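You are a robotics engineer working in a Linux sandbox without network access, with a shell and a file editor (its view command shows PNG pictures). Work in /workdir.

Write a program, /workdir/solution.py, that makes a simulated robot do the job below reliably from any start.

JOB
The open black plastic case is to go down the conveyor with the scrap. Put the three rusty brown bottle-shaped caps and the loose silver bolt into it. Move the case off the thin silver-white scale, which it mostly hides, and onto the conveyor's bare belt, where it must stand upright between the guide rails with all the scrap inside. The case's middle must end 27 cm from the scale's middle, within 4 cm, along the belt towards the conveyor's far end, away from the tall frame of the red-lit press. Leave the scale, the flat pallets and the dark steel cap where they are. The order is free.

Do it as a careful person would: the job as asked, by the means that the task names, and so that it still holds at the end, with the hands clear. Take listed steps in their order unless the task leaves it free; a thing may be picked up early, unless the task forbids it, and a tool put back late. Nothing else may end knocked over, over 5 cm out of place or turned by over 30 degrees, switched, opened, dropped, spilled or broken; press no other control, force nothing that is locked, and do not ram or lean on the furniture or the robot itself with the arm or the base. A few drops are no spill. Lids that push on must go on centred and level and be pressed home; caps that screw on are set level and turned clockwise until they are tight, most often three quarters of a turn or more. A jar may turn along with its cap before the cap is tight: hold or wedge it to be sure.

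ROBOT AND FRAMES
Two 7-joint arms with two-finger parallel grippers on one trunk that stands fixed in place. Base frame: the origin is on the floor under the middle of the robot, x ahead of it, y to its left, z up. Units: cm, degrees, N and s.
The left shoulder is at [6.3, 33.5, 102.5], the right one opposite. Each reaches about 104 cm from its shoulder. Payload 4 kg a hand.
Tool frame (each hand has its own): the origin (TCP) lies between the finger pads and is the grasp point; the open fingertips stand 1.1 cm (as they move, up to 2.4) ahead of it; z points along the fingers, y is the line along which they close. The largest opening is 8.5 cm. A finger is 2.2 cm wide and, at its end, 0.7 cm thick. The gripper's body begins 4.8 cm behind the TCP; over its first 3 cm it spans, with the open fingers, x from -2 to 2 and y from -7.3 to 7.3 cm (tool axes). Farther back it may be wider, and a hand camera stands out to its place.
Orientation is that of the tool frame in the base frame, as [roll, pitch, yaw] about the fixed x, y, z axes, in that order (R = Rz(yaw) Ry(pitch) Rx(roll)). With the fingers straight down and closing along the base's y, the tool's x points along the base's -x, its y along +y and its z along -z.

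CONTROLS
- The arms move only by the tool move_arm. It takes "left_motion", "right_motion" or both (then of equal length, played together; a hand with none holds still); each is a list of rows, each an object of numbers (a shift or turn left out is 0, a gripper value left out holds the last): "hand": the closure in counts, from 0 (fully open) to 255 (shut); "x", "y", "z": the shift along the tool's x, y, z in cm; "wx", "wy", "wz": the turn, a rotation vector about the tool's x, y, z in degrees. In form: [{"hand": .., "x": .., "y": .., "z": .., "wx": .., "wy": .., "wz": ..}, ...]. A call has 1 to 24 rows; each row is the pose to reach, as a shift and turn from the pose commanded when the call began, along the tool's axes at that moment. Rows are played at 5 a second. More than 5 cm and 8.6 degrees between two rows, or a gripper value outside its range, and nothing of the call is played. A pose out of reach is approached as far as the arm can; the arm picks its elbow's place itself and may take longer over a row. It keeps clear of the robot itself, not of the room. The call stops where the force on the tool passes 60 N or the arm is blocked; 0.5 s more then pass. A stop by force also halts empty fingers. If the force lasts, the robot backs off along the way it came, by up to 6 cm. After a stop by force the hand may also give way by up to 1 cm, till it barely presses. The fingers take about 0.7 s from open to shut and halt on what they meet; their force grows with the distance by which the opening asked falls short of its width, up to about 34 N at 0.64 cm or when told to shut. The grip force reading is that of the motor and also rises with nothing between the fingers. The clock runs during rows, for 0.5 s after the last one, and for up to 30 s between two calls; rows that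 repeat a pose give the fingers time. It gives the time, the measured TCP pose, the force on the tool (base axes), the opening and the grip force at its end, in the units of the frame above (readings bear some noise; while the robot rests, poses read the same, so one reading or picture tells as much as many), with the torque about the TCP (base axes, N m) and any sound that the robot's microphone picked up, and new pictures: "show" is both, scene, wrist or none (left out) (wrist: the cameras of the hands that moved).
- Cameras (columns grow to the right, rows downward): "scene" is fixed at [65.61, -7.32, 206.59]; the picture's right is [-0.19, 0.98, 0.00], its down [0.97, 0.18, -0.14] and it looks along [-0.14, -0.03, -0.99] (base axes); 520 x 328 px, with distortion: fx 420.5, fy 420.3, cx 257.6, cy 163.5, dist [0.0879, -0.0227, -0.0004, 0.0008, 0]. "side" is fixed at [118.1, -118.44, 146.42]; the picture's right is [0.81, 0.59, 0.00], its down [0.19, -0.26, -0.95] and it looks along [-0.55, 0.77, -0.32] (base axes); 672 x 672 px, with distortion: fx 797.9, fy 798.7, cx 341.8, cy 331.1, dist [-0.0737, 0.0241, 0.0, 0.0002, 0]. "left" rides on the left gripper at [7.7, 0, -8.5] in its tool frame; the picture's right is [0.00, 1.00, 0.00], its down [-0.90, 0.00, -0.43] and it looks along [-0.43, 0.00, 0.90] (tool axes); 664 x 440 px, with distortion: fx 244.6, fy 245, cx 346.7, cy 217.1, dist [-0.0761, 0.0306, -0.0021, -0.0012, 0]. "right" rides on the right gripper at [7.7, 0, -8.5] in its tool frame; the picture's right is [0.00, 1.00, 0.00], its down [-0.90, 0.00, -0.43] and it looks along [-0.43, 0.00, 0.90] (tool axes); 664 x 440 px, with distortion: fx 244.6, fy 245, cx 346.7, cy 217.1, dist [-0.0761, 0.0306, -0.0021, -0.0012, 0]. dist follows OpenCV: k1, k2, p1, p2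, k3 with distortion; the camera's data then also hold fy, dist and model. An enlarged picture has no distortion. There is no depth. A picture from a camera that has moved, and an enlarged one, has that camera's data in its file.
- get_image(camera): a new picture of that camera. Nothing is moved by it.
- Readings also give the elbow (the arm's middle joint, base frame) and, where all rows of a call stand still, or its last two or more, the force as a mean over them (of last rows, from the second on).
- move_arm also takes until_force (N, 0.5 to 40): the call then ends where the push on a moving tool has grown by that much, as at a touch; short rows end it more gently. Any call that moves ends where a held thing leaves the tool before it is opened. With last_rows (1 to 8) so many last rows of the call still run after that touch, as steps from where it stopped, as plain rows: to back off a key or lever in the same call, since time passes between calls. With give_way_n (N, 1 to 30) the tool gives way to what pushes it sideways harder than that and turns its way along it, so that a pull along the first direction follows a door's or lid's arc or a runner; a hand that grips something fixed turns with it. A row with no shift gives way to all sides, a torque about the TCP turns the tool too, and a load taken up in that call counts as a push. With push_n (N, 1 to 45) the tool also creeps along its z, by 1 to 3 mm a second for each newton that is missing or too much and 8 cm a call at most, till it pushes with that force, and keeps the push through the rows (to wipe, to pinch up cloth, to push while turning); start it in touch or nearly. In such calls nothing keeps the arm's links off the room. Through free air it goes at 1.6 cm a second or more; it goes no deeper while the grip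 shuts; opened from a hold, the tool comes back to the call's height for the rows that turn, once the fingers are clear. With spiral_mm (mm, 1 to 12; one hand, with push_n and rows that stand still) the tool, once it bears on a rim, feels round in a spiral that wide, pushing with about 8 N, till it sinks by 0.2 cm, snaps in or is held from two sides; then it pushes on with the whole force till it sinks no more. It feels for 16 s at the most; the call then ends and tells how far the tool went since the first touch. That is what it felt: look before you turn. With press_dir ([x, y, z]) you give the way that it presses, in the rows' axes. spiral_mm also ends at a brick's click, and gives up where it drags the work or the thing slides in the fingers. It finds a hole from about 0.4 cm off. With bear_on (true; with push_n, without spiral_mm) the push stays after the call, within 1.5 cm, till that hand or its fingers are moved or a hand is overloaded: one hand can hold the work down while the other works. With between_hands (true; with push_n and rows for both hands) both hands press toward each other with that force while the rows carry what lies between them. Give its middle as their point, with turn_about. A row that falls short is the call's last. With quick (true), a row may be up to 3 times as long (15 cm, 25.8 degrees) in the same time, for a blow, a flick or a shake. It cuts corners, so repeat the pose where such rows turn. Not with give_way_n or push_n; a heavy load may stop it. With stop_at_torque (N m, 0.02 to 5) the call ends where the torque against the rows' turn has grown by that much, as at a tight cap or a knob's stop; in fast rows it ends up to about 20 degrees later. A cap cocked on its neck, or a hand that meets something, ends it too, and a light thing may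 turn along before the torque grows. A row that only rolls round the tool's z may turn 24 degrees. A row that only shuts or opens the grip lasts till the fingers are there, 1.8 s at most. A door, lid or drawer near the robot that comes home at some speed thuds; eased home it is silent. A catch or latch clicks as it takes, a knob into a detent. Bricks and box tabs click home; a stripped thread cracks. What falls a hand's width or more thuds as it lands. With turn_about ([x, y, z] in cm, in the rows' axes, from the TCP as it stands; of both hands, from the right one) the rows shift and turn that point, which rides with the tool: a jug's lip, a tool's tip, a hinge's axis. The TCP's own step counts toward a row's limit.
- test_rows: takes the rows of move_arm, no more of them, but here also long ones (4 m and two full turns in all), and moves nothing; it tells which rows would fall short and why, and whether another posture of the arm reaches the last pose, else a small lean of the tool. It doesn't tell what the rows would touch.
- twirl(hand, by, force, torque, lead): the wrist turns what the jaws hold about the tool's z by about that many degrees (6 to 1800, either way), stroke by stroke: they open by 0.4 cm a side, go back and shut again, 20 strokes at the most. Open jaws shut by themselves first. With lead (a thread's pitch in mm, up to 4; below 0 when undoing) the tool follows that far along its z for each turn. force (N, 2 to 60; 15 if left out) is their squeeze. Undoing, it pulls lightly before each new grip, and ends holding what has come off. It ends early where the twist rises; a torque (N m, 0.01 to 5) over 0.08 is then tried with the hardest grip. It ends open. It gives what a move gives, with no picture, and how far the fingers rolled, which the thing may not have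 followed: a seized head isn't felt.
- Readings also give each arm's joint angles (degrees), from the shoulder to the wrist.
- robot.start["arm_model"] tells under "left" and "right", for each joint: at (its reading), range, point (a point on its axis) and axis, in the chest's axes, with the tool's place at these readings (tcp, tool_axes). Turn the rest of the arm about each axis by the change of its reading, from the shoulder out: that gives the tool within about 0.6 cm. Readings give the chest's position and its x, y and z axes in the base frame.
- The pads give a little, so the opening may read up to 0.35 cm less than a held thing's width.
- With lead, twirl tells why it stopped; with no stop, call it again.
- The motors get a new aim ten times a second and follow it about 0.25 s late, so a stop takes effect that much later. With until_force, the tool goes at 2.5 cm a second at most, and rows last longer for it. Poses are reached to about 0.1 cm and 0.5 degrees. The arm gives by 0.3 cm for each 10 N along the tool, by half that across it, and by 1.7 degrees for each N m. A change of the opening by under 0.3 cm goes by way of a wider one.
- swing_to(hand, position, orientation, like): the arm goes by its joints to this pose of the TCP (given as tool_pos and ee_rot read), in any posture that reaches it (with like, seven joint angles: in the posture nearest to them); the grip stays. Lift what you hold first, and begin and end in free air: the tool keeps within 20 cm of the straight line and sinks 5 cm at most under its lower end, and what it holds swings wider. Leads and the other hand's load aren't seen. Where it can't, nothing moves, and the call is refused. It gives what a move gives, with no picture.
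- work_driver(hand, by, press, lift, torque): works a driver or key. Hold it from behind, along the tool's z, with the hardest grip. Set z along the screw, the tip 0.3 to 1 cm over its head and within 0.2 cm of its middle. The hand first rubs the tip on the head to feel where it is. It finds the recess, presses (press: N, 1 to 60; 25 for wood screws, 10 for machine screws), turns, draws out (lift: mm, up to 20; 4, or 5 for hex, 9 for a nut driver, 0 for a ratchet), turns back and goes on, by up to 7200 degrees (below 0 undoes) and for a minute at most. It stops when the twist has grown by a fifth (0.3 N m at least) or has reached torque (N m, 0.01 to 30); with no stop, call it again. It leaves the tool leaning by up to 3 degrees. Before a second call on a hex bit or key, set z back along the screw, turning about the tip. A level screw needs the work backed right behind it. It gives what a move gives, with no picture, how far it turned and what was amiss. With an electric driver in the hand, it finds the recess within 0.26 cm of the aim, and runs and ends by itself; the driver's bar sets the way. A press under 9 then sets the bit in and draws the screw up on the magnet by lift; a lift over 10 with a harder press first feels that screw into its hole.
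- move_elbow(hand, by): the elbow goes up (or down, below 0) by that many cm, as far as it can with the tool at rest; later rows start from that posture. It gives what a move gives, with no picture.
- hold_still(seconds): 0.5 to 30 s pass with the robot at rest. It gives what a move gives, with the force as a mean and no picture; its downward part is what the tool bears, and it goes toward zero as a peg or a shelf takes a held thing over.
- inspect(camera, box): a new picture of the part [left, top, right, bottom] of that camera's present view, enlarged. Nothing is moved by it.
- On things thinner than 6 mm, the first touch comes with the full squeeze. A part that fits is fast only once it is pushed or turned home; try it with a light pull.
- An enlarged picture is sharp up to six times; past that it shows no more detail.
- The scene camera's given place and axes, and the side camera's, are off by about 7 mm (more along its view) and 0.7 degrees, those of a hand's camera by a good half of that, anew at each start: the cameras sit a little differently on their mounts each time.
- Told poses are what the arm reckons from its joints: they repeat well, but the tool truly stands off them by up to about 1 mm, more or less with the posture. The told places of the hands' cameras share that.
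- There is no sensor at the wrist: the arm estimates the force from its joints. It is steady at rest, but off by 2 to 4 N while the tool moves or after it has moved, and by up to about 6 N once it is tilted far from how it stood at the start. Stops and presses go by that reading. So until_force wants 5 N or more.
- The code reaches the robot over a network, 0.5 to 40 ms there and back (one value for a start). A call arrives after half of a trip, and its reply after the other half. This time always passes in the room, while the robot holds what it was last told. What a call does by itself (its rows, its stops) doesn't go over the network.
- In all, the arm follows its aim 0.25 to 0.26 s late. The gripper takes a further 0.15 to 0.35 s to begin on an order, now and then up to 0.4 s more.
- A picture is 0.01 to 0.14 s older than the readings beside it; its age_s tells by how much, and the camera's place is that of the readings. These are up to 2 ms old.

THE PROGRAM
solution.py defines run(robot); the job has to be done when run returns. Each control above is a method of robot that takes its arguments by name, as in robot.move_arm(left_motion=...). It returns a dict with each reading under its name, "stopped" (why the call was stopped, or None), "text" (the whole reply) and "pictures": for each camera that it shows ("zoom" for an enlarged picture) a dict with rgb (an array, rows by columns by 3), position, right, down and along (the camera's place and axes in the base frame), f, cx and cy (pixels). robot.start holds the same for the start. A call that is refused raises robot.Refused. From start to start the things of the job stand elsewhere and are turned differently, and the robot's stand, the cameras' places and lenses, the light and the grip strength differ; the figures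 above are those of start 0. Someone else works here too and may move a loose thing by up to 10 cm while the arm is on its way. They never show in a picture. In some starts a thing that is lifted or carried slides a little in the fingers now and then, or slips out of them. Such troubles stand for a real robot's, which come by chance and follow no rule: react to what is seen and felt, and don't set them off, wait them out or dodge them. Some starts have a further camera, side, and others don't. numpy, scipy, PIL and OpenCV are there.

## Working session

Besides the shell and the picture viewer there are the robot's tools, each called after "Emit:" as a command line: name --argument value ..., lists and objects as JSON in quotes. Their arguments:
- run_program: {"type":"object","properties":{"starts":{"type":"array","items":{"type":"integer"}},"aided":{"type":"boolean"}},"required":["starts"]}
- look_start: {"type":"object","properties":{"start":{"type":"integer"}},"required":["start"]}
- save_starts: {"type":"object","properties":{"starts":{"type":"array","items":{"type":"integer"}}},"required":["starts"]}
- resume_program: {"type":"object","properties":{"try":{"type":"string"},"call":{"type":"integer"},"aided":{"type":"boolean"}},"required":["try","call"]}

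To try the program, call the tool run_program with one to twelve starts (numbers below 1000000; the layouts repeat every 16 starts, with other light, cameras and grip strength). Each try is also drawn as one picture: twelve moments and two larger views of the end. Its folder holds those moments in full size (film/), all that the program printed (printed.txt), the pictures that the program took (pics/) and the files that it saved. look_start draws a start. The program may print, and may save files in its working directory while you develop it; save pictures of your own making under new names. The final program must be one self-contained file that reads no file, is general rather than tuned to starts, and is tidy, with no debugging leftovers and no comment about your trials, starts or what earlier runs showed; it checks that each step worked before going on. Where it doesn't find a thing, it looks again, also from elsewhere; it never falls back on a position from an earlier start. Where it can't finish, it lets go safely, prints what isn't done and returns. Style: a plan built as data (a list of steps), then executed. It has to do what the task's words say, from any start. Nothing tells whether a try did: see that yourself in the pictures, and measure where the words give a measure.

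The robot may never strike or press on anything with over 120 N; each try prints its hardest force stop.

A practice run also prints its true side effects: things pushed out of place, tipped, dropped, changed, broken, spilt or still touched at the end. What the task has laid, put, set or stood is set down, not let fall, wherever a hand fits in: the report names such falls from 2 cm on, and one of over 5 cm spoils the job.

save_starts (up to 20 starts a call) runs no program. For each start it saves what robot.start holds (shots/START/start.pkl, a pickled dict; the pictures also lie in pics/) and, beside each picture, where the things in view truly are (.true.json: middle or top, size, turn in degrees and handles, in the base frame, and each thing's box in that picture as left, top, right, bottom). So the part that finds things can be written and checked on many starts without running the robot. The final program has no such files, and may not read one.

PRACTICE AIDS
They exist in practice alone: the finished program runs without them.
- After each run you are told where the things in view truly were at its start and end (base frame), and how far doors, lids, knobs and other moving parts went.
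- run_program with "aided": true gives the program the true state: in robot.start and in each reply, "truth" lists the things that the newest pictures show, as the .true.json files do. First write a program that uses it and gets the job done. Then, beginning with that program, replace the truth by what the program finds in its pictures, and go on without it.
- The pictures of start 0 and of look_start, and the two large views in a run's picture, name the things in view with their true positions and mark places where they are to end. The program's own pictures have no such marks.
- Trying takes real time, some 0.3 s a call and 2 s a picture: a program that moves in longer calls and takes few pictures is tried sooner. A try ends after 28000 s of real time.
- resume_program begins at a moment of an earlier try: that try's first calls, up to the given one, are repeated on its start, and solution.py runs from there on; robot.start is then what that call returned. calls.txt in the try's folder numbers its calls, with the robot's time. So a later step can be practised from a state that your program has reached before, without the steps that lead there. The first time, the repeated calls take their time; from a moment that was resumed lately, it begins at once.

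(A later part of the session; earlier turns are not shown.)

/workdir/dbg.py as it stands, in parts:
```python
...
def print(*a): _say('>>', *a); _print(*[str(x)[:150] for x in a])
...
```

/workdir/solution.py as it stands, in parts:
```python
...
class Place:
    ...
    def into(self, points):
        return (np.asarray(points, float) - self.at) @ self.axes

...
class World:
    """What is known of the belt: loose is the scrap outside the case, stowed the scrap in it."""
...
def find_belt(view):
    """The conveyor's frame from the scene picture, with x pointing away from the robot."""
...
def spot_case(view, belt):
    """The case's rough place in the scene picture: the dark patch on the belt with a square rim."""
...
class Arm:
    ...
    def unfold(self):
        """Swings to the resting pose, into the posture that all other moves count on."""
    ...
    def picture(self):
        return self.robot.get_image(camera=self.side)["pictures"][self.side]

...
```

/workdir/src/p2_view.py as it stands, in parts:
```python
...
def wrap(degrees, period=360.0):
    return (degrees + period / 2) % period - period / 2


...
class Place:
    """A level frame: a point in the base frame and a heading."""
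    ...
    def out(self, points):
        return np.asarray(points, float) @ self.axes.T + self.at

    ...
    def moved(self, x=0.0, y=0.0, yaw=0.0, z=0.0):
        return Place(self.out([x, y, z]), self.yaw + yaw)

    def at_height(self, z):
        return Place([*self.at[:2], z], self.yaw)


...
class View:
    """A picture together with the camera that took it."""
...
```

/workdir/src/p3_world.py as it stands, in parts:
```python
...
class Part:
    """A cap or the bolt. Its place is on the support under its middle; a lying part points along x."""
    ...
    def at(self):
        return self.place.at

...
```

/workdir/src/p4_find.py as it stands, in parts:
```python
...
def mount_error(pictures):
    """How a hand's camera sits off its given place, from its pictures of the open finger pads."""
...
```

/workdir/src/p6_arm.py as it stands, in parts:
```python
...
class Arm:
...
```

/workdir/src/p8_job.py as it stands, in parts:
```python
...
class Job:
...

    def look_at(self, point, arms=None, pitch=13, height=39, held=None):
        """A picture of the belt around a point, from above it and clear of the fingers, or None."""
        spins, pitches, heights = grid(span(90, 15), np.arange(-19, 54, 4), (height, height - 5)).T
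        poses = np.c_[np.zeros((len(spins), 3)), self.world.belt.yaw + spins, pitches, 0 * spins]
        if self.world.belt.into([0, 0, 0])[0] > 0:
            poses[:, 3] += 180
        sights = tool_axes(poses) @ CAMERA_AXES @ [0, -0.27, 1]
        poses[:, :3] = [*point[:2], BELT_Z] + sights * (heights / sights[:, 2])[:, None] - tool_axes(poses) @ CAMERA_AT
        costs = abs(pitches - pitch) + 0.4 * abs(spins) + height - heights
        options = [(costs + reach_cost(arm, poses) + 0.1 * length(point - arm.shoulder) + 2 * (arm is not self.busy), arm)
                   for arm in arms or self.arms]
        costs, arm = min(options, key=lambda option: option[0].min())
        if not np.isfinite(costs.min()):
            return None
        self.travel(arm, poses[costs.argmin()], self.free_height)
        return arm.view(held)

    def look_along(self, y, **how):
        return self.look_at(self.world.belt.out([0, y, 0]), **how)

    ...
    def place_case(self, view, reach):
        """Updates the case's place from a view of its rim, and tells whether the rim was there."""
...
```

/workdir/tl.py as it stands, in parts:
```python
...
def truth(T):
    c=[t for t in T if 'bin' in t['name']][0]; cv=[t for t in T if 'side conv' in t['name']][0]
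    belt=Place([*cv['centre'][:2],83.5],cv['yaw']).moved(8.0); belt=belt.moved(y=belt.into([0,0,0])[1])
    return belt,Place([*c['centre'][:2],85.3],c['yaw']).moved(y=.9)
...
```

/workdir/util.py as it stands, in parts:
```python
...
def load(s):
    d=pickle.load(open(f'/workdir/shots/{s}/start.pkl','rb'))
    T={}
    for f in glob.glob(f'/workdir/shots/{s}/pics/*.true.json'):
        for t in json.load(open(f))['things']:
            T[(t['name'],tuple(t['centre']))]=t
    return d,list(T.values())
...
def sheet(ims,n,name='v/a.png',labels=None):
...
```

```bash
cd /workdir && cat tl.py util.py; ls runs/008_start1 runs/008_start1/pics | head -30
```

```text
import glob,pickle,time,sys
exec(''.join(open(f).read() for f in sorted(glob.glob('/workdir/src/p*.py'))))
from util import sheet,load
import util
def truth(T):
    c=[t for t in T if 'bin' in t['name']][0]; cv=[t for t in T if 'side conv' in t['name']][0]
    belt=Place([*cv['centre'][:2],83.5],cv['yaw']).moved(8.0); belt=belt.moved(y=belt.into([0,0,0])[1])
    return belt,Place([*c['centre'][:2],85.3],c['yaw']).moved(y=.9)
def starts(): return sorted(int(f.split('/')[-1]) for f in glob.glob('/workdir/shots/*'))
def flat(v,place,ax,ra,rb,k):
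    A,B=np.meshgrid(np.arange(*ra,1/k),np.arange(*rb,1/k)); P=np.zeros(A.shape+(3,)); P[...,ax[0]]=A; P[...,ax[1]]=B
    return cv2.remap(v.rgb,v.pixels(place.out(P)).astype(np.float32),None,cv2.INTER_CUBIC)[:,:,::-1].copy()
def datasets():
    C=pickle.load(open('/workdir/cal.pkl','rb'))
    for f in sorted(glob.glob('runs/00[67]*/data.pkl')):
        D=pickle.load(open(f,'rb')); V={}
        for k,r in D.items():
            for h in('left','right'):
                if h in r['pictures'] and (f,h) in C and k!='start':
                    v=View(r['pictures'][h]).corrected(C[f,h]); v.clear[245:,:280]=0; v.clear[245:,410:]=0; v.clear[365:]=0; V[k]=v
        T={}
        for r in D.values():
            for t in r['truth']: T[t['name'],tuple(t['centre'])]=t
        yield f[9:-9],D,V,list(T.values())
np.set_printoptions(precision=2,suppress=True,linewidth=200)
def err(p,q): return np.r_[q.into(p.at)[:2],wrap(p.yaw-q.yaw)]
import pickle, json, glob, numpy as np, cv2
def load(s):
    d=pickle.load(open(f'/workdir/shots/{s}/start.pkl','rb'))
    T={}
    for f in glob.glob(f'/workdir/shots/{s}/pics/*.true.json'):
        for t in json.load(open(f))['things']:
            T[(t['name'],tuple(t['centre']))]=t
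    return d,list(T.values())
from scipy.spatial.transform import Rotation as Rot
def proj(p,P):
    P=np.asarray(P,float); d=P-p['position']
    z=d@p['along']; x=d@p['right']/z; y=d@p['down']/z
    if 'dist' in p:
        k1,k2,p1,p2,k3=p['dist']; r2=x*x+y*y; k=1+k1*r2+k2*r2**2+k3*r2**3
        x,y=x*k+2*p1*x*y+p2*(r2+2*x*x), y*k+p1*(r2+2*y*y)+2*p2*x*y
    return np.stack([p['f']*x+p['cx'],p.get('fy',p['f'])*y+p['cy']],-1)
def plane(p,o,a,b,ra,rb,k,grid=0):
    A,Bb=np.meshgrid(np.arange(ra[0],ra[1],1/k),np.arange(rb[0],rb[1],1/k))
    uv=proj(p,np.array(o)+A[...,None]*np.array(a)+Bb[...,None]*np.array(b)).astype(np.float32)
    im=cv2.remap(p['rgb'],uv[...,0],uv[...,1],cv2.INTER_CUBIC)[:,:,::-1].copy()
    if grid:
        im=(255*(im/255.)**0.6).astype(np.uint8); g=im.copy()
        for i in range(int(np.ceil(ra[0]/grid)),int(ra[1]/grid)+1):
            x=int(round((i*grid-ra[0])*k)); cv2.line(g,(x,0),(x,9999),(0,255,255) if i else (0,0,255),1); cv2.putText(im,str(i*grid),(x+1,12),0,.4,(0,0,255),1); cv2.putText(g,str(i*grid),(x+1,12),0,.4,(0,0,255),1)
        for i in range(int(np.ceil(rb[0]/grid)),int(rb[1]/grid)+1):
            y=int(round((i*grid-rb[0])*k)); cv2.line(g,(0,y),(9999,y),(0,255,255) if i else (0,0,255),1); cv2.putText(im,str(i*grid),(1,y-2),0,.4,(0,0,255),1); cv2.putText(g,str(i*grid),(1,y-2),0,.4,(0,0,255),1)
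        im=cv2.addWeighted(im,.7,g,.3,0)
    return im
def pose(r,h):
    return np.array(r[h+'_tool_pos'],float), Rot.from_euler('xyz',r[h+'_ee_rot'],degrees=True).as_matrix()
def sheet(ims,n,name='v/a.png',labels=None):
    H=max(i.shape[0] for i in ims); W=max(i.shape[1] for i in ims); o=[]
    for j,im in enumerate(ims):
        c=np.zeros((H,W,3),np.uint8)
        if im.ndim==2: im=np.dstack([im]*3)
        c[:im.shape[0],:im.shape[1]]=im
        if labels: cv2.putText(c,str(labels[j]),(5,16),0,.55,(0,255,255),2)
        o.append(c)
    while len(o)%n: o.append(np.zeros((H,W,3),np.uint8))
    cv2.imwrite(name,np.vstack([np.hstack(o[i:i+n]) for i in range(0,len(o),n)]))
runs/008_start1:
calls.txt
film
film.png
log.pkl
pics
printed.txt
solution.py
trace.txt

runs/008_start1/pics:
000_left.json
000_left.png
000_right.json
000_right.png
000_scene.json
000_scene.png
000_side.json
000_side.png
003_left.json
003_left.png
006_right.json
006_right.png
007_scene.json
007_scene.png
009_right.json
009_right.png
012_right.json
012_right.png
014_right.json
```

```bash
cd /workdir && cat >> tl.py <<'EOF'
def unpack(o):
    o=dict(o); o['pictures']={c:dict(p,rgb=cv2.imdecode(p['rgb'],1)) for c,p in o['pictures'].items()}; return o
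class Log:
    """replay helper: L=Log('008_start1'); L.view(7)"""
    def __init__(s,name):
        s.start,s.calls=pickle.load(open(f'/workdir/runs/{name}/log.pkl','rb')); s.start=unpack(s.start); s.name=name; s.cal={}
    def rep(s,n): return unpack(s.calls[n-1][2])
    def pics(s): return [i+1 for i,(n,k,o) in enumerate(s.calls) if n=='get_image' and k['camera'] in('left','right')]
    def view(s,n,held=None):
        side=s.calls[n-1][1]['camera']; r=s.rep(n)
        if side not in('left','right'): return View(r['pictures'][side])
        if side not in s.cal:
            first=[i for i in s.pics() if s.calls[i-1][1]['camera']==side][0]
            s.cal[side]=mount_error([s.start['pictures'][side],s.rep(first)['pictures'][side]])
        a=Arm(s,side); a.reading=r; a.camera_error=s.cal[side]; a.picture=lambda: r['pictures'][side]
        return a.view(held)
def bgr(v,g=1): return (255*(v.rgb[:,:,::-1]/255.)**g).astype(np.uint8).copy()
EOF
cat > show.py <<'EOF'
from tl import *
L=Log(sys.argv[1]); ns=[int(a) for a in sys.argv[2:]]
sheet([bgr(L.view(n)) for n in ns],2 if len(ns)>1 else 1,labels=ns)
EOF
python3 show.py 008_start1 5 7 9 11 2 4
```

```text
Traceback (most recent call last):
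  File "/workdir/show.py", line 3, in <module>
    sheet([bgr(L.view(n)) for n in ns],2 if len(ns)>1 else 1,labels=ns)
               ~~~~~~^^^
  File "/workdir/tl.py", line 42, in view
    return a.view(held)
           ~~~~~~^^^^^^
  File "<string>", line 815, in view
  File "<string>", line 704, in opening
KeyError: 'right_grip_width'
```

View /workdir/v/a.png

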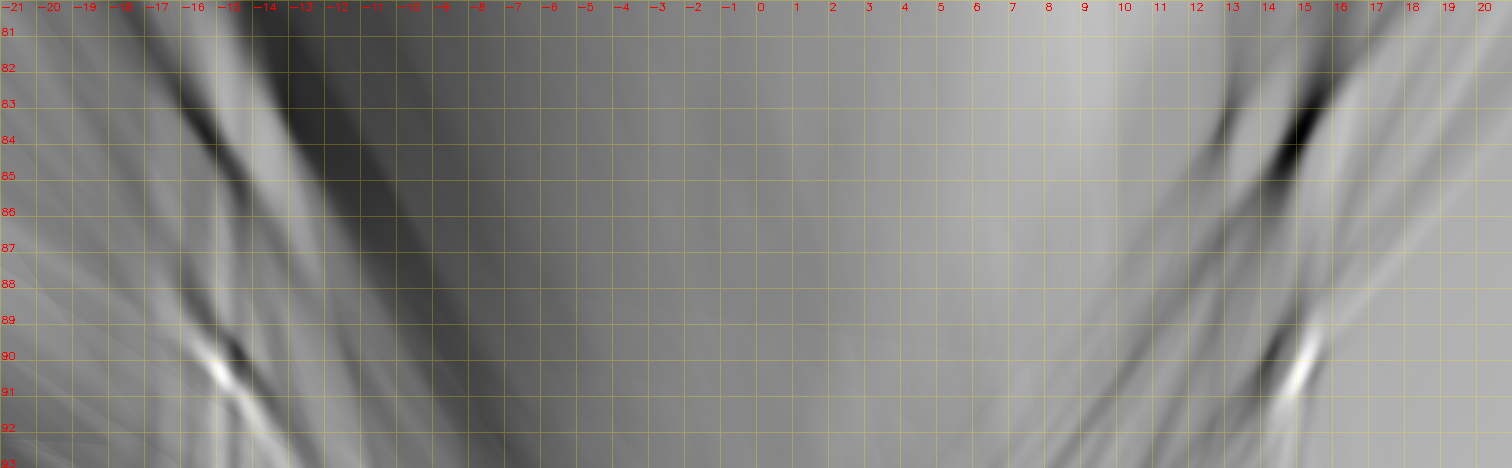

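```bash
cd /workdir && python3 - <<'EOF'
s=open('tl.py').read()
s=s.replace("a.reading=r;","a.reading=next((o for _,_,o in s.calls[:n][::-1] if not isinstance(o,str) and side+'_grip_width' in o),s.start);")
open('tl.py','w').write(s)
EOF
python3 show.py 008_start1 5 7 9 11 2 4; python3 -c "
from tl import *
L=Log('008_start1'); print(L.rep(7).keys()); print(L.rep(6).keys())"
```

```text
dict_keys(['stopped', 'text', 'taken', 'pictures'])
dict_keys(['stopped', 'text', 't', 'left_tool_pos', 'left_ee_rot', 'left_force', 'left_wrist_torque', 'left_grip_width', 'left_grip_force', 'left_joint angles', 'left_elbow', 'right_tool_pos', 'right_ee_rot', 'right_force', 'right_wrist_torque', 'right_grip_width', 'right_grip_force', 'right_joint angles', 'right_elbow', "right joints allow a turn about the tool's z of", 'chest position', 'chest axes', 'pictures'])
```

View /workdir/v/a.png

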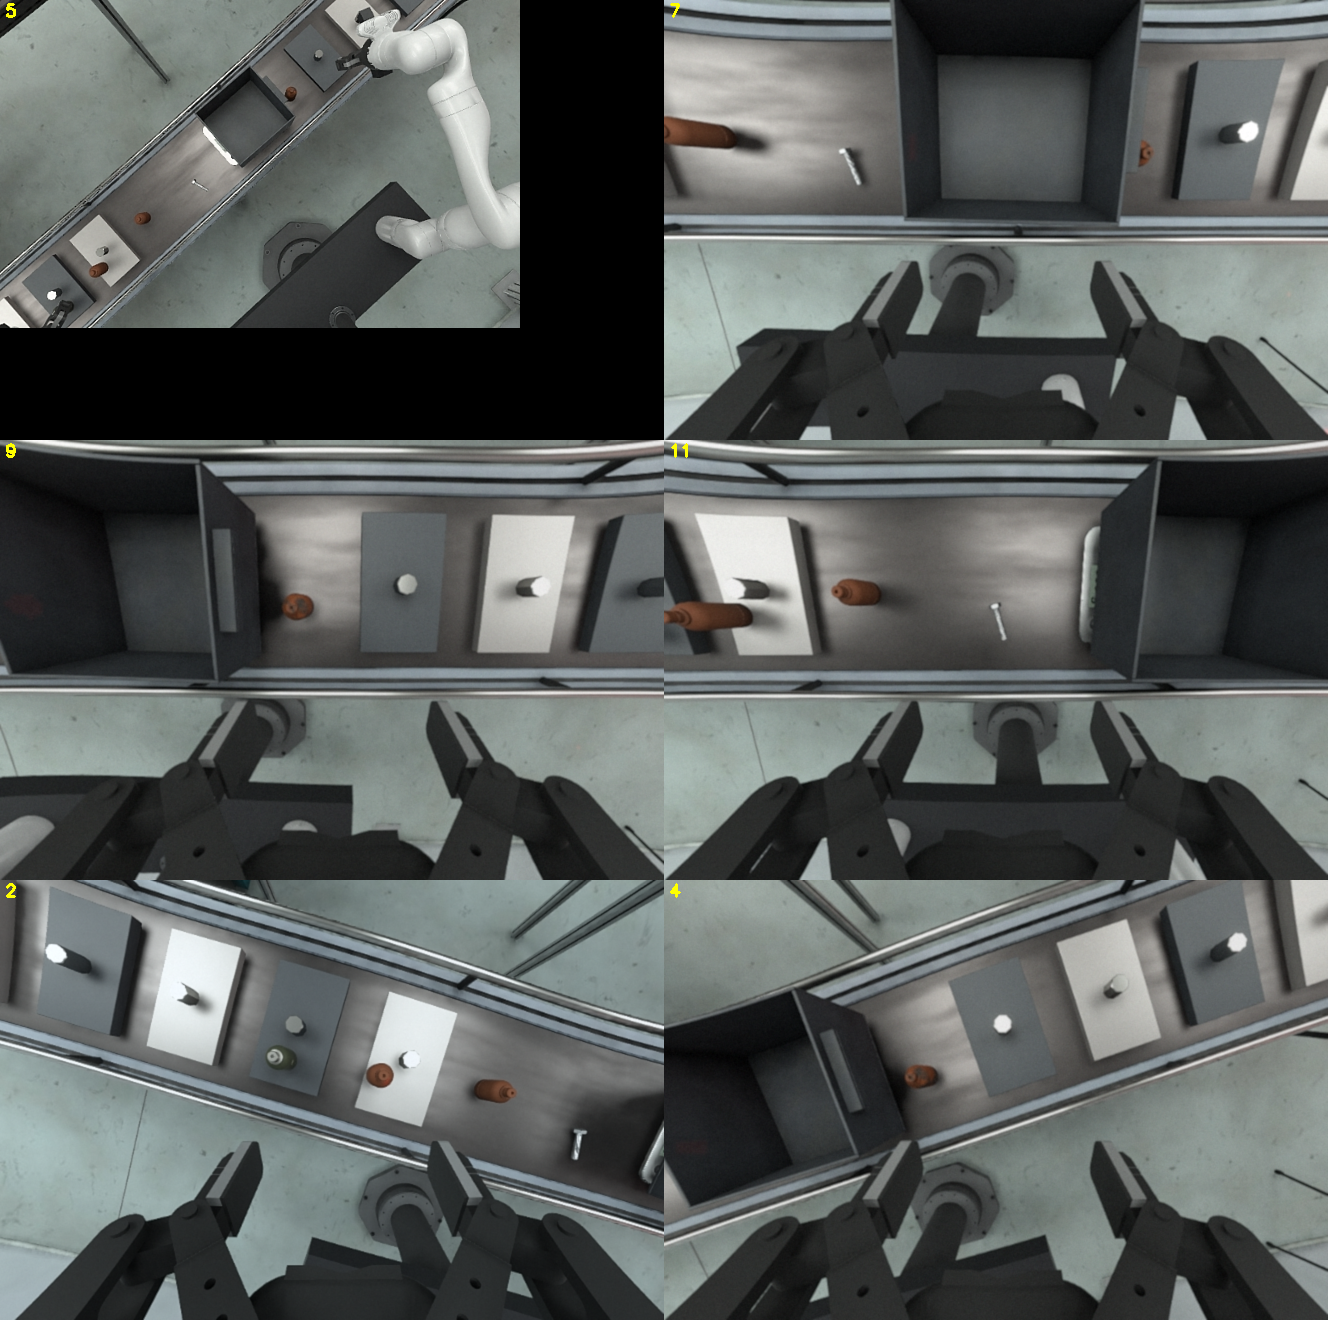

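```bash
cd /workdir && python3 - <<'EOF'
s=open('src/p8_job.py').read()
s=s.replace("pitch=13, height=39","pitch=17, height=41").replace("[0, -0.27, 1]","[0, -0.17, 1]")
open('src/p8_job.py','w').write(s)
EOF
cat > e4.py <<'EOF'
def run(robot):
    job = Job(robot)
    for arm in job.arms:
        arm.unfold(); arm.camera_error = mount_error([robot.start["pictures"][arm.side], arm.picture()])
    scene = job.scene()
    belt, _ = find_belt(scene); case, _ = spot_case(scene, belt)
    job.world = World(belt, case)
    job.place_case(job.look_at(case.at), 12)
    m = belt.into(job.world.case.at)[1]
    for y in (-24, 24, 50): job.look_along(m + y)
EOF
cat src/p*.py e4.py dbg.py > solution.py; rm -rf runs/008_start2/pics runs/008_start1/pics
```

```text
(no output)
```

Emit:
run_program --starts '[32,33,35,36,37,38,39,40,42,43,44,45]' --aided true

```text
start 32: the program ran to its end; ended at 33 s after 14 calls; force stops 0; side effects: none; picture: runs/009_start32/film.png
truly, at the start (base frame, cm): rusty cap middle [59.9, -37.0, 87.4], turned -58.0 degrees; left reject bin middle [68.3, -19.9, 92.1], turned 0.0 degrees; rusty cap middle [62.8, 40.3, 89.4], turned 75.0 degrees; rusty cap middle [68.8, 24.5, 87.4], turned -128.0 degrees; bolt middle [59.4, 31.9, 84.4], turned 164.0 degrees; side conveyor middle [56.9, 3.7, 45.2], turned 0.0 degrees
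truly, at the end (base frame, cm): rusty cap middle [59.9, -37.0, 87.4], turned -58.0 degrees; left reject bin middle [68.3, -19.9, 92.1], turned 0.0 degrees; rusty cap middle [62.8, 40.3, 89.4], turned 75.0 degrees; rusty cap middle [68.8, 24.5, 87.4], turned -128.0 degrees; bolt middle [59.4, 31.9, 84.4], turned 164.0 degrees; side conveyor middle [56.9, 3.7, 45.2], turned 0.0 degrees; conveyor pallet middle [67.2, 41.9, 86.2], turned 1.0 degrees; conveyor pallet middle [69.1, -51.2, 86.2], turned 1.0 degrees; stock steel cap middle [61.3, 61.0, 89.4], turned 0.0 degrees; conveyor pallet middle [69.5, -69.9, 86.2], turned 1.0 degrees; conveyor pallet middle [66.8, 60.5, 86.2], turned 1.0 degrees
truly, parts that move: parts scale tare button slides from 0 (shut) to 2 (open) mm: 1.9 at the start, 1.9 to 1.9 on the way, 1.9 at the end

start 33: the program ran to its end; ended at 33 s after 14 calls; force stops 0; side effects: none; picture: runs/009_start33/film.png
truly, at the start (base frame, cm): rusty cap middle [62.9, -36.6, 87.4], turned -61.0 degrees; left reject bin middle [65.5, -20.3, 92.1], turned 0.0 degrees; rusty cap middle [60.6, 45.5, 89.4], turned 156.0 degrees; rusty cap middle [64.1, 26.1, 87.4], turned -177.0 degrees; bolt middle [60.0, 5.8, 84.4], turned -164.0 degrees; side conveyor middle [56.9, -1.3, 45.2], turned 0.0 degrees
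truly, at the end (base frame, cm): rusty cap middle [62.9, -36.6, 87.4], turned -61.0 degrees; left reject bin middle [65.5, -20.3, 92.1], turned 0.0 degrees; rusty cap middle [60.6, 45.5, 89.4], turned 156.0 degrees; rusty cap middle [64.1, 26.1, 87.4], turned -177.0 degrees; bolt middle [60.0, 5.8, 84.4], turned -164.0 degrees; side conveyor middle [56.9, -1.3, 45.2], turned 0.0 degrees; conveyor pallet middle [64.4, 41.6, 86.2], turned 1.0 degrees; conveyor pallet middle [66.3, -51.6, 86.2], turned 1.0 degrees; stock steel cap middle [58.5, 60.7, 89.4], turned 0.0 degrees; conveyor pallet middle [66.7, -70.2, 86.2], turned 1.0 degrees; conveyor pallet middle [64.0, 60.2, 86.2], turned 1.0 degrees
truly, parts that move: parts scale tare button slides from 0 (shut) to 2 (open) mm: 1.9 at the start, 1.9 to 1.9 on the way, 1.9 at the end

start 35: the program ran to its end; ended at 30 s after 14 calls; force stops 0; side effects: none; picture: runs/009_start35/film.png
truly, at the start (base frame, cm): rusty cap middle [58.6, -35.8, 87.4], turned -162.0 degrees; left reject bin middle [65.5, -16.4, 92.1], turned 0.0 degrees; rusty cap middle [72.5, 46.5, 89.4], turned -105.0 degrees; rusty cap middle [74.3, 13.2, 87.4], turned 42.0 degrees; bolt middle [53.6, -2.1, 84.4], turned -92.0 degrees; side conveyor middle [56.9, 3.7, 45.2], turned 0.0 degrees
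truly, at the end (base frame, cm): rusty cap middle [58.6, -35.8, 87.4], turned -162.0 degrees; left reject bin middle [65.5, -16.4, 92.1], turned 0.0 degrees; rusty cap middle [72.5, 46.5, 89.4], turned -105.0 degrees; rusty cap middle [74.3, 13.2, 87.4], turned 42.0 degrees; bolt middle [53.6, -2.1, 84.4], turned -92.0 degrees; side conveyor middle [56.9, 3.7, 45.2], turned 0.0 degrees; conveyor pallet middle [64.4, 45.4, 86.2], turned 1.0 degrees; conveyor pallet middle [66.3, -47.7, 86.2], turned 1.0 degrees; conveyor pallet middle [66.7, -66.4, 86.2], turned 1.0 degrees; stock steel cap middle [58.5, 64.5, 89.4], turned 0.0 degrees; conveyor pallet middle [64.0, 64.0, 86.2], turned 1.0 degrees
truly, parts that move: parts scale tare button slides from 0 (shut) to 2 (open) mm: 1.9 at the start, 1.9 to 1.9 on the way, 1.9 at the end

start 36: the program ran to its end; ended at 31 s after 14 calls; force stops 0; side effects: none; picture: runs/009_start36/film.png
truly, at the start (base frame, cm): rusty cap middle [72.7, -40.9, 87.4], turned 42.0 degrees; left reject bin middle [65.5, -22.6, 92.1], turned 0.0 degrees; rusty cap middle [66.0, 35.0, 89.4], turned 10.0 degrees; rusty cap middle [68.6, -3.4, 87.4], turned 81.0 degrees; bolt middle [67.1, 9.9, 84.4], turned 128.0 degrees; side conveyor middle [56.9, -1.3, 45.2], turned 0.0 degrees
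truly, at the end (base frame, cm): rusty cap middle [72.7, -40.9, 87.4], turned 42.0 degrees; left reject bin middle [65.5, -22.6, 92.1], turned 0.0 degrees; rusty cap middle [66.0, 35.0, 89.4], turned 10.0 degrees; rusty cap middle [68.6, -3.4, 87.4], turned 81.0 degrees; bolt middle [67.1, 9.9, 84.4], turned 128.0 degrees; side conveyor middle [56.9, -1.3, 45.2], turned 0.0 degrees; conveyor pallet middle [64.4, 39.2, 86.2], turned 1.0 degrees; conveyor pallet middle [66.3, -53.9, 86.2], turned 1.0 degrees; stock steel cap middle [58.5, 58.3, 89.4], turned 0.0 degrees; conveyor pallet middle [66.7, -72.6, 86.2], turned 1.0 degrees; conveyor pallet middle [64.0, 57.8, 86.2], turned 1.0 degrees; parts scale middle [65.5, -19.7, 84.4], turned 180.0 degrees
truly, parts that move: parts scale tare button slides from 0 (shut) to 2 (open) mm: 1.9 at the start, 1.9 to 1.9 on the way, 1.9 at the end

start 37: the program ran to its end; ended at 31 s after 14 calls; force stops 0; side effects: none; picture: runs/009_start37/film.png
truly, at the start (base frame, cm): rusty cap middle [57.9, -50.5, 87.4], turned -131.0 degrees; left reject bin middle [65.5, -33.3, 92.1], turned 0.0 degrees; rusty cap middle [57.4, 26.8, 89.4], turned -78.0 degrees; rusty cap middle [69.4, 2.9, 87.4], turned -96.0 degrees; bolt middle [56.0, -6.5, 84.4], turned 147.0 degrees; side conveyor middle [56.9, -6.3, 45.2], turned 0.0 degrees
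truly, at the end (base frame, cm): rusty cap middle [57.9, -50.5, 87.4], turned -131.0 degrees; left reject bin middle [65.5, -33.3, 92.1], turned 0.0 degrees; rusty cap middle [57.4, 26.8, 89.4], turned -78.0 degrees; rusty cap middle [69.4, 2.9, 87.4], turned -96.0 degrees; bolt middle [56.0, -6.5, 84.4], turned 147.0 degrees; side conveyor middle [56.9, -6.3, 45.2], turned 0.0 degrees; conveyor pallet middle [64.4, 28.5, 86.2], turned 1.0 degrees; conveyor pallet middle [66.3, -64.6, 86.2], turned 1.0 degrees; parts scale middle [65.5, -30.4, 84.4], turned 180.0 degrees; stock steel cap middle [58.5, 47.7, 89.4], turned 0.0 degrees; parts scale tare button middle [60.0, -21.8, 85.2], slid to 0.19 (shut 0.0, open 0.2); conveyor pallet middle [64.0, 47.2, 86.2], turned 1.0 degrees
truly, parts that move: parts scale tare button slides from 0 (shut) to 2 (open) mm: 1.9 at the start, 1.9 to 1.9 on the way, 1.9 at the end

start 38: the program ran to its end; ended at 31 s after 14 calls; force stops 0; side effects: none; picture: runs/009_start38/film.png
truly, at the start (base frame, cm): rusty cap middle [76.0, -42.3, 87.4], turned 29.0 degrees; left reject bin middle [70.5, -23.3, 92.1], turned 0.0 degrees; rusty cap middle [70.0, 34.2, 89.4], turned 176.0 degrees; rusty cap middle [77.7, 22.4, 87.4], turned -102.0 degrees; bolt middle [62.0, 7.1, 84.4], turned 77.0 degrees; side conveyor middle [61.9, -1.3, 45.2], turned 0.0 degrees
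truly, at the end (base frame, cm): rusty cap middle [76.0, -42.3, 87.4], turned 29.0 degrees; left reject bin middle [70.5, -23.3, 92.1], turned 0.0 degrees; rusty cap middle [70.0, 34.2, 89.4], turned 176.0 degrees; rusty cap middle [77.7, 22.4, 87.4], turned -102.0 degrees; bolt middle [62.0, 7.1, 84.4], turned 77.0 degrees; side conveyor middle [61.9, -1.3, 45.2], turned 0.0 degrees; conveyor pallet middle [69.4, 38.6, 86.2], turned 1.0 degrees; conveyor pallet middle [71.3, -54.6, 86.2], turned 1.0 degrees; stock steel cap middle [63.5, 57.7, 89.4], turned 0.0 degrees; conveyor pallet middle [69.0, 57.2, 86.2], turned 1.0 degrees; conveyor pallet middle [71.7, -73.2, 86.2], turned 1.0 degrees; parts scale middle [70.5, -20.4, 84.4], turned 180.0 degrees
truly, parts that move: parts scale tare button slides from 0 (shut) to 2 (open) mm: 1.9 at the start, 1.9 to 1.9 on the way, 1.9 at the end

start 39: the program ran to its end; ended at 30 s after 14 calls; force stops 0; side effects: none; picture: runs/009_start39/film.png
truly, at the start (base frame, cm): rusty cap middle [58.6, -50.4, 87.4], turned -75.0 degrees; left reject bin middle [65.5, -31.0, 92.1], turned 0.0 degrees; rusty cap middle [72.4, 30.8, 89.4], turned -46.0 degrees; rusty cap middle [72.9, -11.1, 87.4], turned 56.0 degrees; bolt middle [59.5, 16.8, 84.4], turned -68.0 degrees; side conveyor middle [56.9, -11.3, 45.2], turned 0.0 degrees
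truly, at the end (base frame, cm): rusty cap middle [58.6, -50.4, 87.4], turned -75.0 degrees; left reject bin middle [65.5, -31.0, 92.1], turned 0.0 degrees; rusty cap middle [72.4, 30.8, 89.4], turned -46.0 degrees; rusty cap middle [72.9, -11.1, 87.4], turned 56.0 degrees; bolt middle [59.5, 16.8, 84.4], turned -68.0 degrees; side conveyor middle [56.9, -11.3, 45.2], turned 0.0 degrees; conveyor pallet middle [64.4, 30.8, 86.2], turned 1.0 degrees; conveyor pallet middle [66.3, -62.3, 86.2], turned 1.0 degrees; parts scale middle [65.5, -28.1, 84.4], turned 180.0 degrees; stock steel cap middle [58.5, 49.9, 89.4], turned 0.0 degrees; conveyor pallet middle [64.0, 49.4, 86.2], turned 1.0 degrees; parts scale tare button middle [60.0, -19.5, 85.2], slid to 0.19 (shut 0.0, open 0.2)
truly, parts that move: parts scale tare button slides from 0 (shut) to 2 (open) mm: 1.9 at the start, 1.9 to 1.9 on the way, 1.9 at the end

start 40: the program ran to its end; ended at 30 s after 13 calls; force stops 0; side effects: none; picture: runs/009_start40/film.png
truly, at the start (base frame, cm): rusty cap middle [82.7, 25.4, 87.4], turned 8.0 degrees; left reject bin middle [61.2, 31.4, 92.1], turned 45.0 degrees; rusty cap middle [19.7, 76.6, 89.4], turned -56.0 degrees; rusty cap middle [44.6, 62.6, 87.4], turned 47.0 degrees; bolt middle [53.5, 52.4, 84.4], turned -154.0 degrees; side conveyor middle [41.1, 39.3, 45.2], turned 45.0 degrees; parts scale middle [59.2, 33.4, 84.4], turned -135.0 degrees
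truly, at the end (base frame, cm): rusty cap middle [82.7, 25.4, 87.4], turned 8.0 degrees; left reject bin middle [61.2, 31.4, 92.1], turned 45.0 degrees; rusty cap middle [19.7, 76.6, 89.4], turned -56.0 degrees; rusty cap middle [44.6, 62.6, 87.4], turned 47.0 degrees; bolt middle [53.5, 52.4, 84.4], turned -154.0 degrees; side conveyor middle [41.1, 39.3, 45.2], turned 45.0 degrees; conveyor pallet middle [16.8, 74.3, 86.2], turned 46.0 degrees; stock steel cap middle [-0.9, 83.7, 89.4], turned 45.0 degrees; conveyor pallet middle [3.3, 87.3, 86.2], turned 46.0 degrees

start 42: the program ran to its end; ended at 31 s after 14 calls; force stops 0; side effects: none; picture: runs/009_start42/film.png
truly, at the start (base frame, cm): rusty cap middle [62.5, -42.9, 87.4], turned 57.0 degrees; left reject bin middle [65.5, -26.5, 92.1], turned 0.0 degrees; rusty cap middle [71.7, 38.5, 89.4], turned -14.0 degrees; rusty cap middle [66.0, -5.1, 87.4], turned 112.0 degrees; bolt middle [56.9, 8.5, 84.4], turned -109.0 degrees; side conveyor middle [56.9, -6.3, 45.2], turned 0.0 degrees
truly, at the end (base frame, cm): rusty cap middle [62.5, -42.9, 87.4], turned 57.0 degrees; left reject bin middle [65.5, -26.5, 92.1], turned 0.0 degrees; rusty cap middle [71.7, 38.5, 89.4], turned -14.0 degrees; rusty cap middle [66.0, -5.1, 87.4], turned 112.0 degrees; bolt middle [56.9, 8.5, 84.4], turned -109.0 degrees; side conveyor middle [56.9, -6.3, 45.2], turned 0.0 degrees; conveyor pallet middle [64.4, 35.3, 86.2], turned 1.0 degrees; conveyor pallet middle [66.3, -57.9, 86.2], turned 1.0 degrees; stock steel cap middle [58.5, 54.4, 89.4], turned 0.0 degrees; parts scale middle [65.5, -23.6, 84.4], turned 180.0 degrees; conveyor pallet middle [64.0, 53.9, 86.2], turned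 1.0 degrees; conveyor pallet middle [66.7, -76.5, 86.2], turned 1.0 degrees
truly, parts that move: parts scale tare button slides from 0 (shut) to 2 (open) mm: 1.9 at the start, 1.9 to 1.9 on the way, 1.9 at the end

start 43: the program ran to its end; ended at 35 s after 14 calls; force stops 0; side effects: none; picture: runs/009_start43/film.png
truly, at the start (base frame, cm): rusty cap middle [59.7, -45.9, 87.4], turned -90.0 degrees; left reject bin middle [67.8, -24.9, 92.1], turned 0.0 degrees; rusty cap middle [59.5, 34.8, 89.4], turned 53.0 degrees; rusty cap middle [55.6, 14.3, 87.4], turned -19.0 degrees; bolt middle [74.1, 10.1, 84.4], turned 88.0 degrees; side conveyor middle [56.9, -1.3, 45.2], turned 0.0 degrees
truly, at the end (base frame, cm): rusty cap middle [59.7, -45.9, 87.4], turned -90.0 degrees; left reject bin middle [67.8, -24.9, 92.1], turned 0.0 degrees; rusty cap middle [59.5, 34.8, 89.4], turned 53.0 degrees; rusty cap middle [55.6, 14.3, 87.4], turned -19.0 degrees; bolt middle [74.1, 10.1, 84.4], turned 88.0 degrees; side conveyor middle [56.9, -1.3, 45.2], turned 0.0 degrees; conveyor pallet middle [66.6, 36.9, 86.2], turned 1.0 degrees; conveyor pallet middle [68.6, -56.2, 86.2], turned 1.0 degrees; stock steel cap middle [60.7, 56.0, 89.4], turned 0.0 degrees; conveyor pallet middle [69.0, -74.9, 86.2], turned 1.0 degrees; parts scale middle [67.8, -22.0, 84.4], turned 180.0 degrees; conveyor pallet middle [66.2, 55.5, 86.2], turned 1.0 degrees
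truly, parts that move: parts scale tare button slides from 0 (shut) to 2 (open) mm: 1.9 at the start, 1.9 to 1.9 on the way, 1.9 at the end

start 44: the program ran to its end; ended at 33 s after 14 calls; force stops 0; side effects: none; picture: runs/009_start44/film.png
truly, at the start (base frame, cm): rusty cap middle [57.9, -35.9, 87.4], turned 82.0 degrees; left reject bin middle [68.4, -19.9, 92.1], turned 0.0 degrees; rusty cap middle [59.3, 41.9, 89.4], turned 123.0 degrees; rusty cap middle [68.2, 23.7, 87.4], turned 5.0 degrees; bolt middle [66.3, 11.4, 84.4], turned -176.0 degrees; side conveyor middle [56.9, 3.7, 45.2], turned 0.0 degrees
truly, at the end (base frame, cm): rusty cap middle [57.9, -35.9, 87.4], turned 82.0 degrees; left reject bin middle [68.4, -19.9, 92.1], turned 0.0 degrees; rusty cap middle [59.3, 41.9, 89.4], turned 123.0 degrees; rusty cap middle [68.2, 23.7, 87.4], turned 5.0 degrees; bolt middle [66.3, 11.4, 84.4], turned -176.0 degrees; side conveyor middle [56.9, 3.7, 45.2], turned 0.0 degrees; conveyor pallet middle [67.3, 41.9, 86.2], turned 1.0 degrees; conveyor pallet middle [69.3, -51.2, 86.2], turned 1.0 degrees; stock steel cap middle [61.4, 61.0, 89.4], turned 0.0 degrees; conveyor pallet middle [69.7, -69.9, 86.2], turned 1.0 degrees; conveyor pallet middle [66.9, 60.5, 86.2], turned 1.0 degrees
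truly, parts that move: parts scale tare button slides from 0 (shut) to 2 (open) mm: 1.9 at the start, 1.9 to 1.9 on the way, 1.9 at the end

start 45: the program ran to its end; ended at 31 s after 14 calls; force stops 0; side effects: none; picture: runs/009_start45/film.png
truly, at the start (base frame, cm): rusty cap middle [60.5, -50.4, 87.4], turned 167.0 degrees; left reject bin middle [65.5, -31.9, 92.1], turned 0.0 degrees; rusty cap middle [68.9, 33.6, 89.4], turned -61.0 degrees; rusty cap middle [57.9, -3.9, 87.4], turned 95.0 degrees; bolt middle [73.4, -3.0, 84.4], turned 100.0 degrees; side conveyor middle [56.9, -11.3, 45.2], turned 0.0 degrees
truly, at the end (base frame, cm): rusty cap middle [60.5, -50.4, 87.4], turned 167.0 degrees; left reject bin middle [65.5, -31.9, 92.1], turned 0.0 degrees; rusty cap middle [68.9, 33.6, 89.4], turned -61.0 degrees; rusty cap middle [57.9, -3.9, 87.4], turned 95.0 degrees; bolt middle [73.4, -3.0, 84.4], turned 100.0 degrees; side conveyor middle [56.9, -11.3, 45.2], turned 0.0 degrees; conveyor pallet middle [64.4, 29.9, 86.2], turned 1.0 degrees; conveyor pallet middle [66.3, -63.2, 86.2], turned 1.0 degrees; parts scale middle [65.5, -29.0, 84.4], turned 180.0 degrees; stock steel cap middle [58.5, 49.1, 89.4], turned 0.0 degrees; parts scale tare button middle [60.0, -20.4, 85.2], slid to 0.19 (shut 0.0, open 0.2); conveyor pallet middle [64.0, 48.6, 86.2], turned 1.0 degrees
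truly, parts that move: parts scale tare button slides from 0 (shut) to 2 (open) mm: 1.9 at the start, 1.9 to 1.9 on the way, 1.9 at the end
```

```bash
cd /workdir && rm -rf runs/009*/pics; cat >> tl.py <<'EOF'
def LT(start):
    """true layout at the start"""
    T={}
    for s in (start%16,start%16+16):
        for t in load(s)[1]: T[t['name'],tuple(np.round(t['centre']))]=t
    T=list(T.values()); belt,case=truth(T); scale=case.at_height(83.5).moved(y=2)
    belt=Place(belt.out([0.45,0,0]),belt.yaw+1.25)
    pal=[scale.moved(x,y,1.25) for x,y in((-1.1,59),(-1.5,77.6),(-1.9,96.2),(-2.3,114.8),(.8,-34.2),(1.2,-52.8),(1.6,-71.4),(2,-90))]
    w=World(belt,case,scale,pal)
    w.loose=[Part('cap',Place([*t['centre'][:2],t['centre'][2]-3.9]),True) for t in T if 'rusty' in t['name']]+[Part('bolt',Place([*t['centre'][:2],83.5],t['yaw'])) for t in T if t['name']=='bolt']
    w.others=[Part('cap',scale.moved(-7,78.1,z=2),True)]
    return w
def ps(p): return f"{p.kind}{'|' if p.standing else '_'}{p.at.round(1)}{wrap(p.place.yaw):.0f}"
def surveys(pat='009*'):
    import os
    for f in sorted(glob.glob(f'/workdir/runs/{pat}/log.pkl')):
        name=f.split('/')[-2]; L=Log(name); yield int(name.split('start')[1]),L
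EOF
python3 - <<'EOF'
import sys; sys.path.insert(0,'/workdir')
from tl import *
ims=[];lab=[]
for s,L in surveys():
    w=LT(s); print(s,len(w.loose),end='; ')
    P=L.pics(); v=L.view(P[-1]); ims.append(bgr(v)[:290]); lab.append(s)
sheet([cv2.resize(i,None,fx=.75,fy=.75,interpolation=cv2.INTER_AREA) for i in ims],3,labels=lab)
EOF
grep -h CASE_RIM runs/009*/trace.txt
```

```text
32 4; 33 4; 35 4; 36 4; 37 4; 38 4; 39 4; 40 6; 42 4; 43 4; 44 4; 45 4;   locate (0.0s) CASE_RIM [ 68.21 -14.79  85.3 ] 0.0 score 0.55
  locate (0.7s) CASE_RIM [ 68.93 -19.77  83.5 ] -0.1 score 0.51
  locate (0.6s) CASE_RIM [ 68.2  -18.87  85.3 ] -0.1 score 0.81
  locate (0.0s) CASE_RIM [ 65.6  -19.38  85.3 ] 0.1 score 0.89
  locate (0.0s) CASE_RIM [ 65.38 -15.45  85.3 ] -0.1 score 0.87
  locate (0.0s) CASE_RIM [ 65.13 -21.6   85.3 ] 1.4 score 0.78
  locate (0.0s) CASE_RIM [ 65.44 -32.38  85.3 ] 0.2 score 0.89
  locate (0.0s) CASE_RIM [ 70.4  -18.85  85.3 ] 0.8 score 0.51
  locate (0.7s) CASE_RIM [ 72.34 -22.97  83.5 ] 1.3 score 0.57
  locate (0.6s) CASE_RIM [ 70.45 -22.43  85.3 ] 0.3 score 0.77
  locate (0.0s) CASE_RIM [ 65.54 -29.93  85.3 ] 0.0 score 0.86
  locate (0.0s) CASE_RIM [60.38 32.04 85.3 ] 45.0 score 0.84
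  locate (0.0s) CASE_RIM [ 65.52 -25.63  85.3 ] 0.0 score 0.82
  locate (0.0s) CASE_RIM [ 67.77 -23.98  85.3 ] 0.1 score 0.88
  locate (0.0s) CASE_RIM [ 72.   -19.04  85.3 ] 0.3 score 0.38
  locate (0.7s) CASE_RIM [ 67.66 -19.62  83.5 ] -1.9 score 0.53
  locate (0.7s) CASE_RIM [ 68.44 -19.06  85.3 ] 0.2 score 0.80
  locate (0.0s) CASE_RIM [ 65.54 -32.31  85.3 ] -0.9 score 0.59
```

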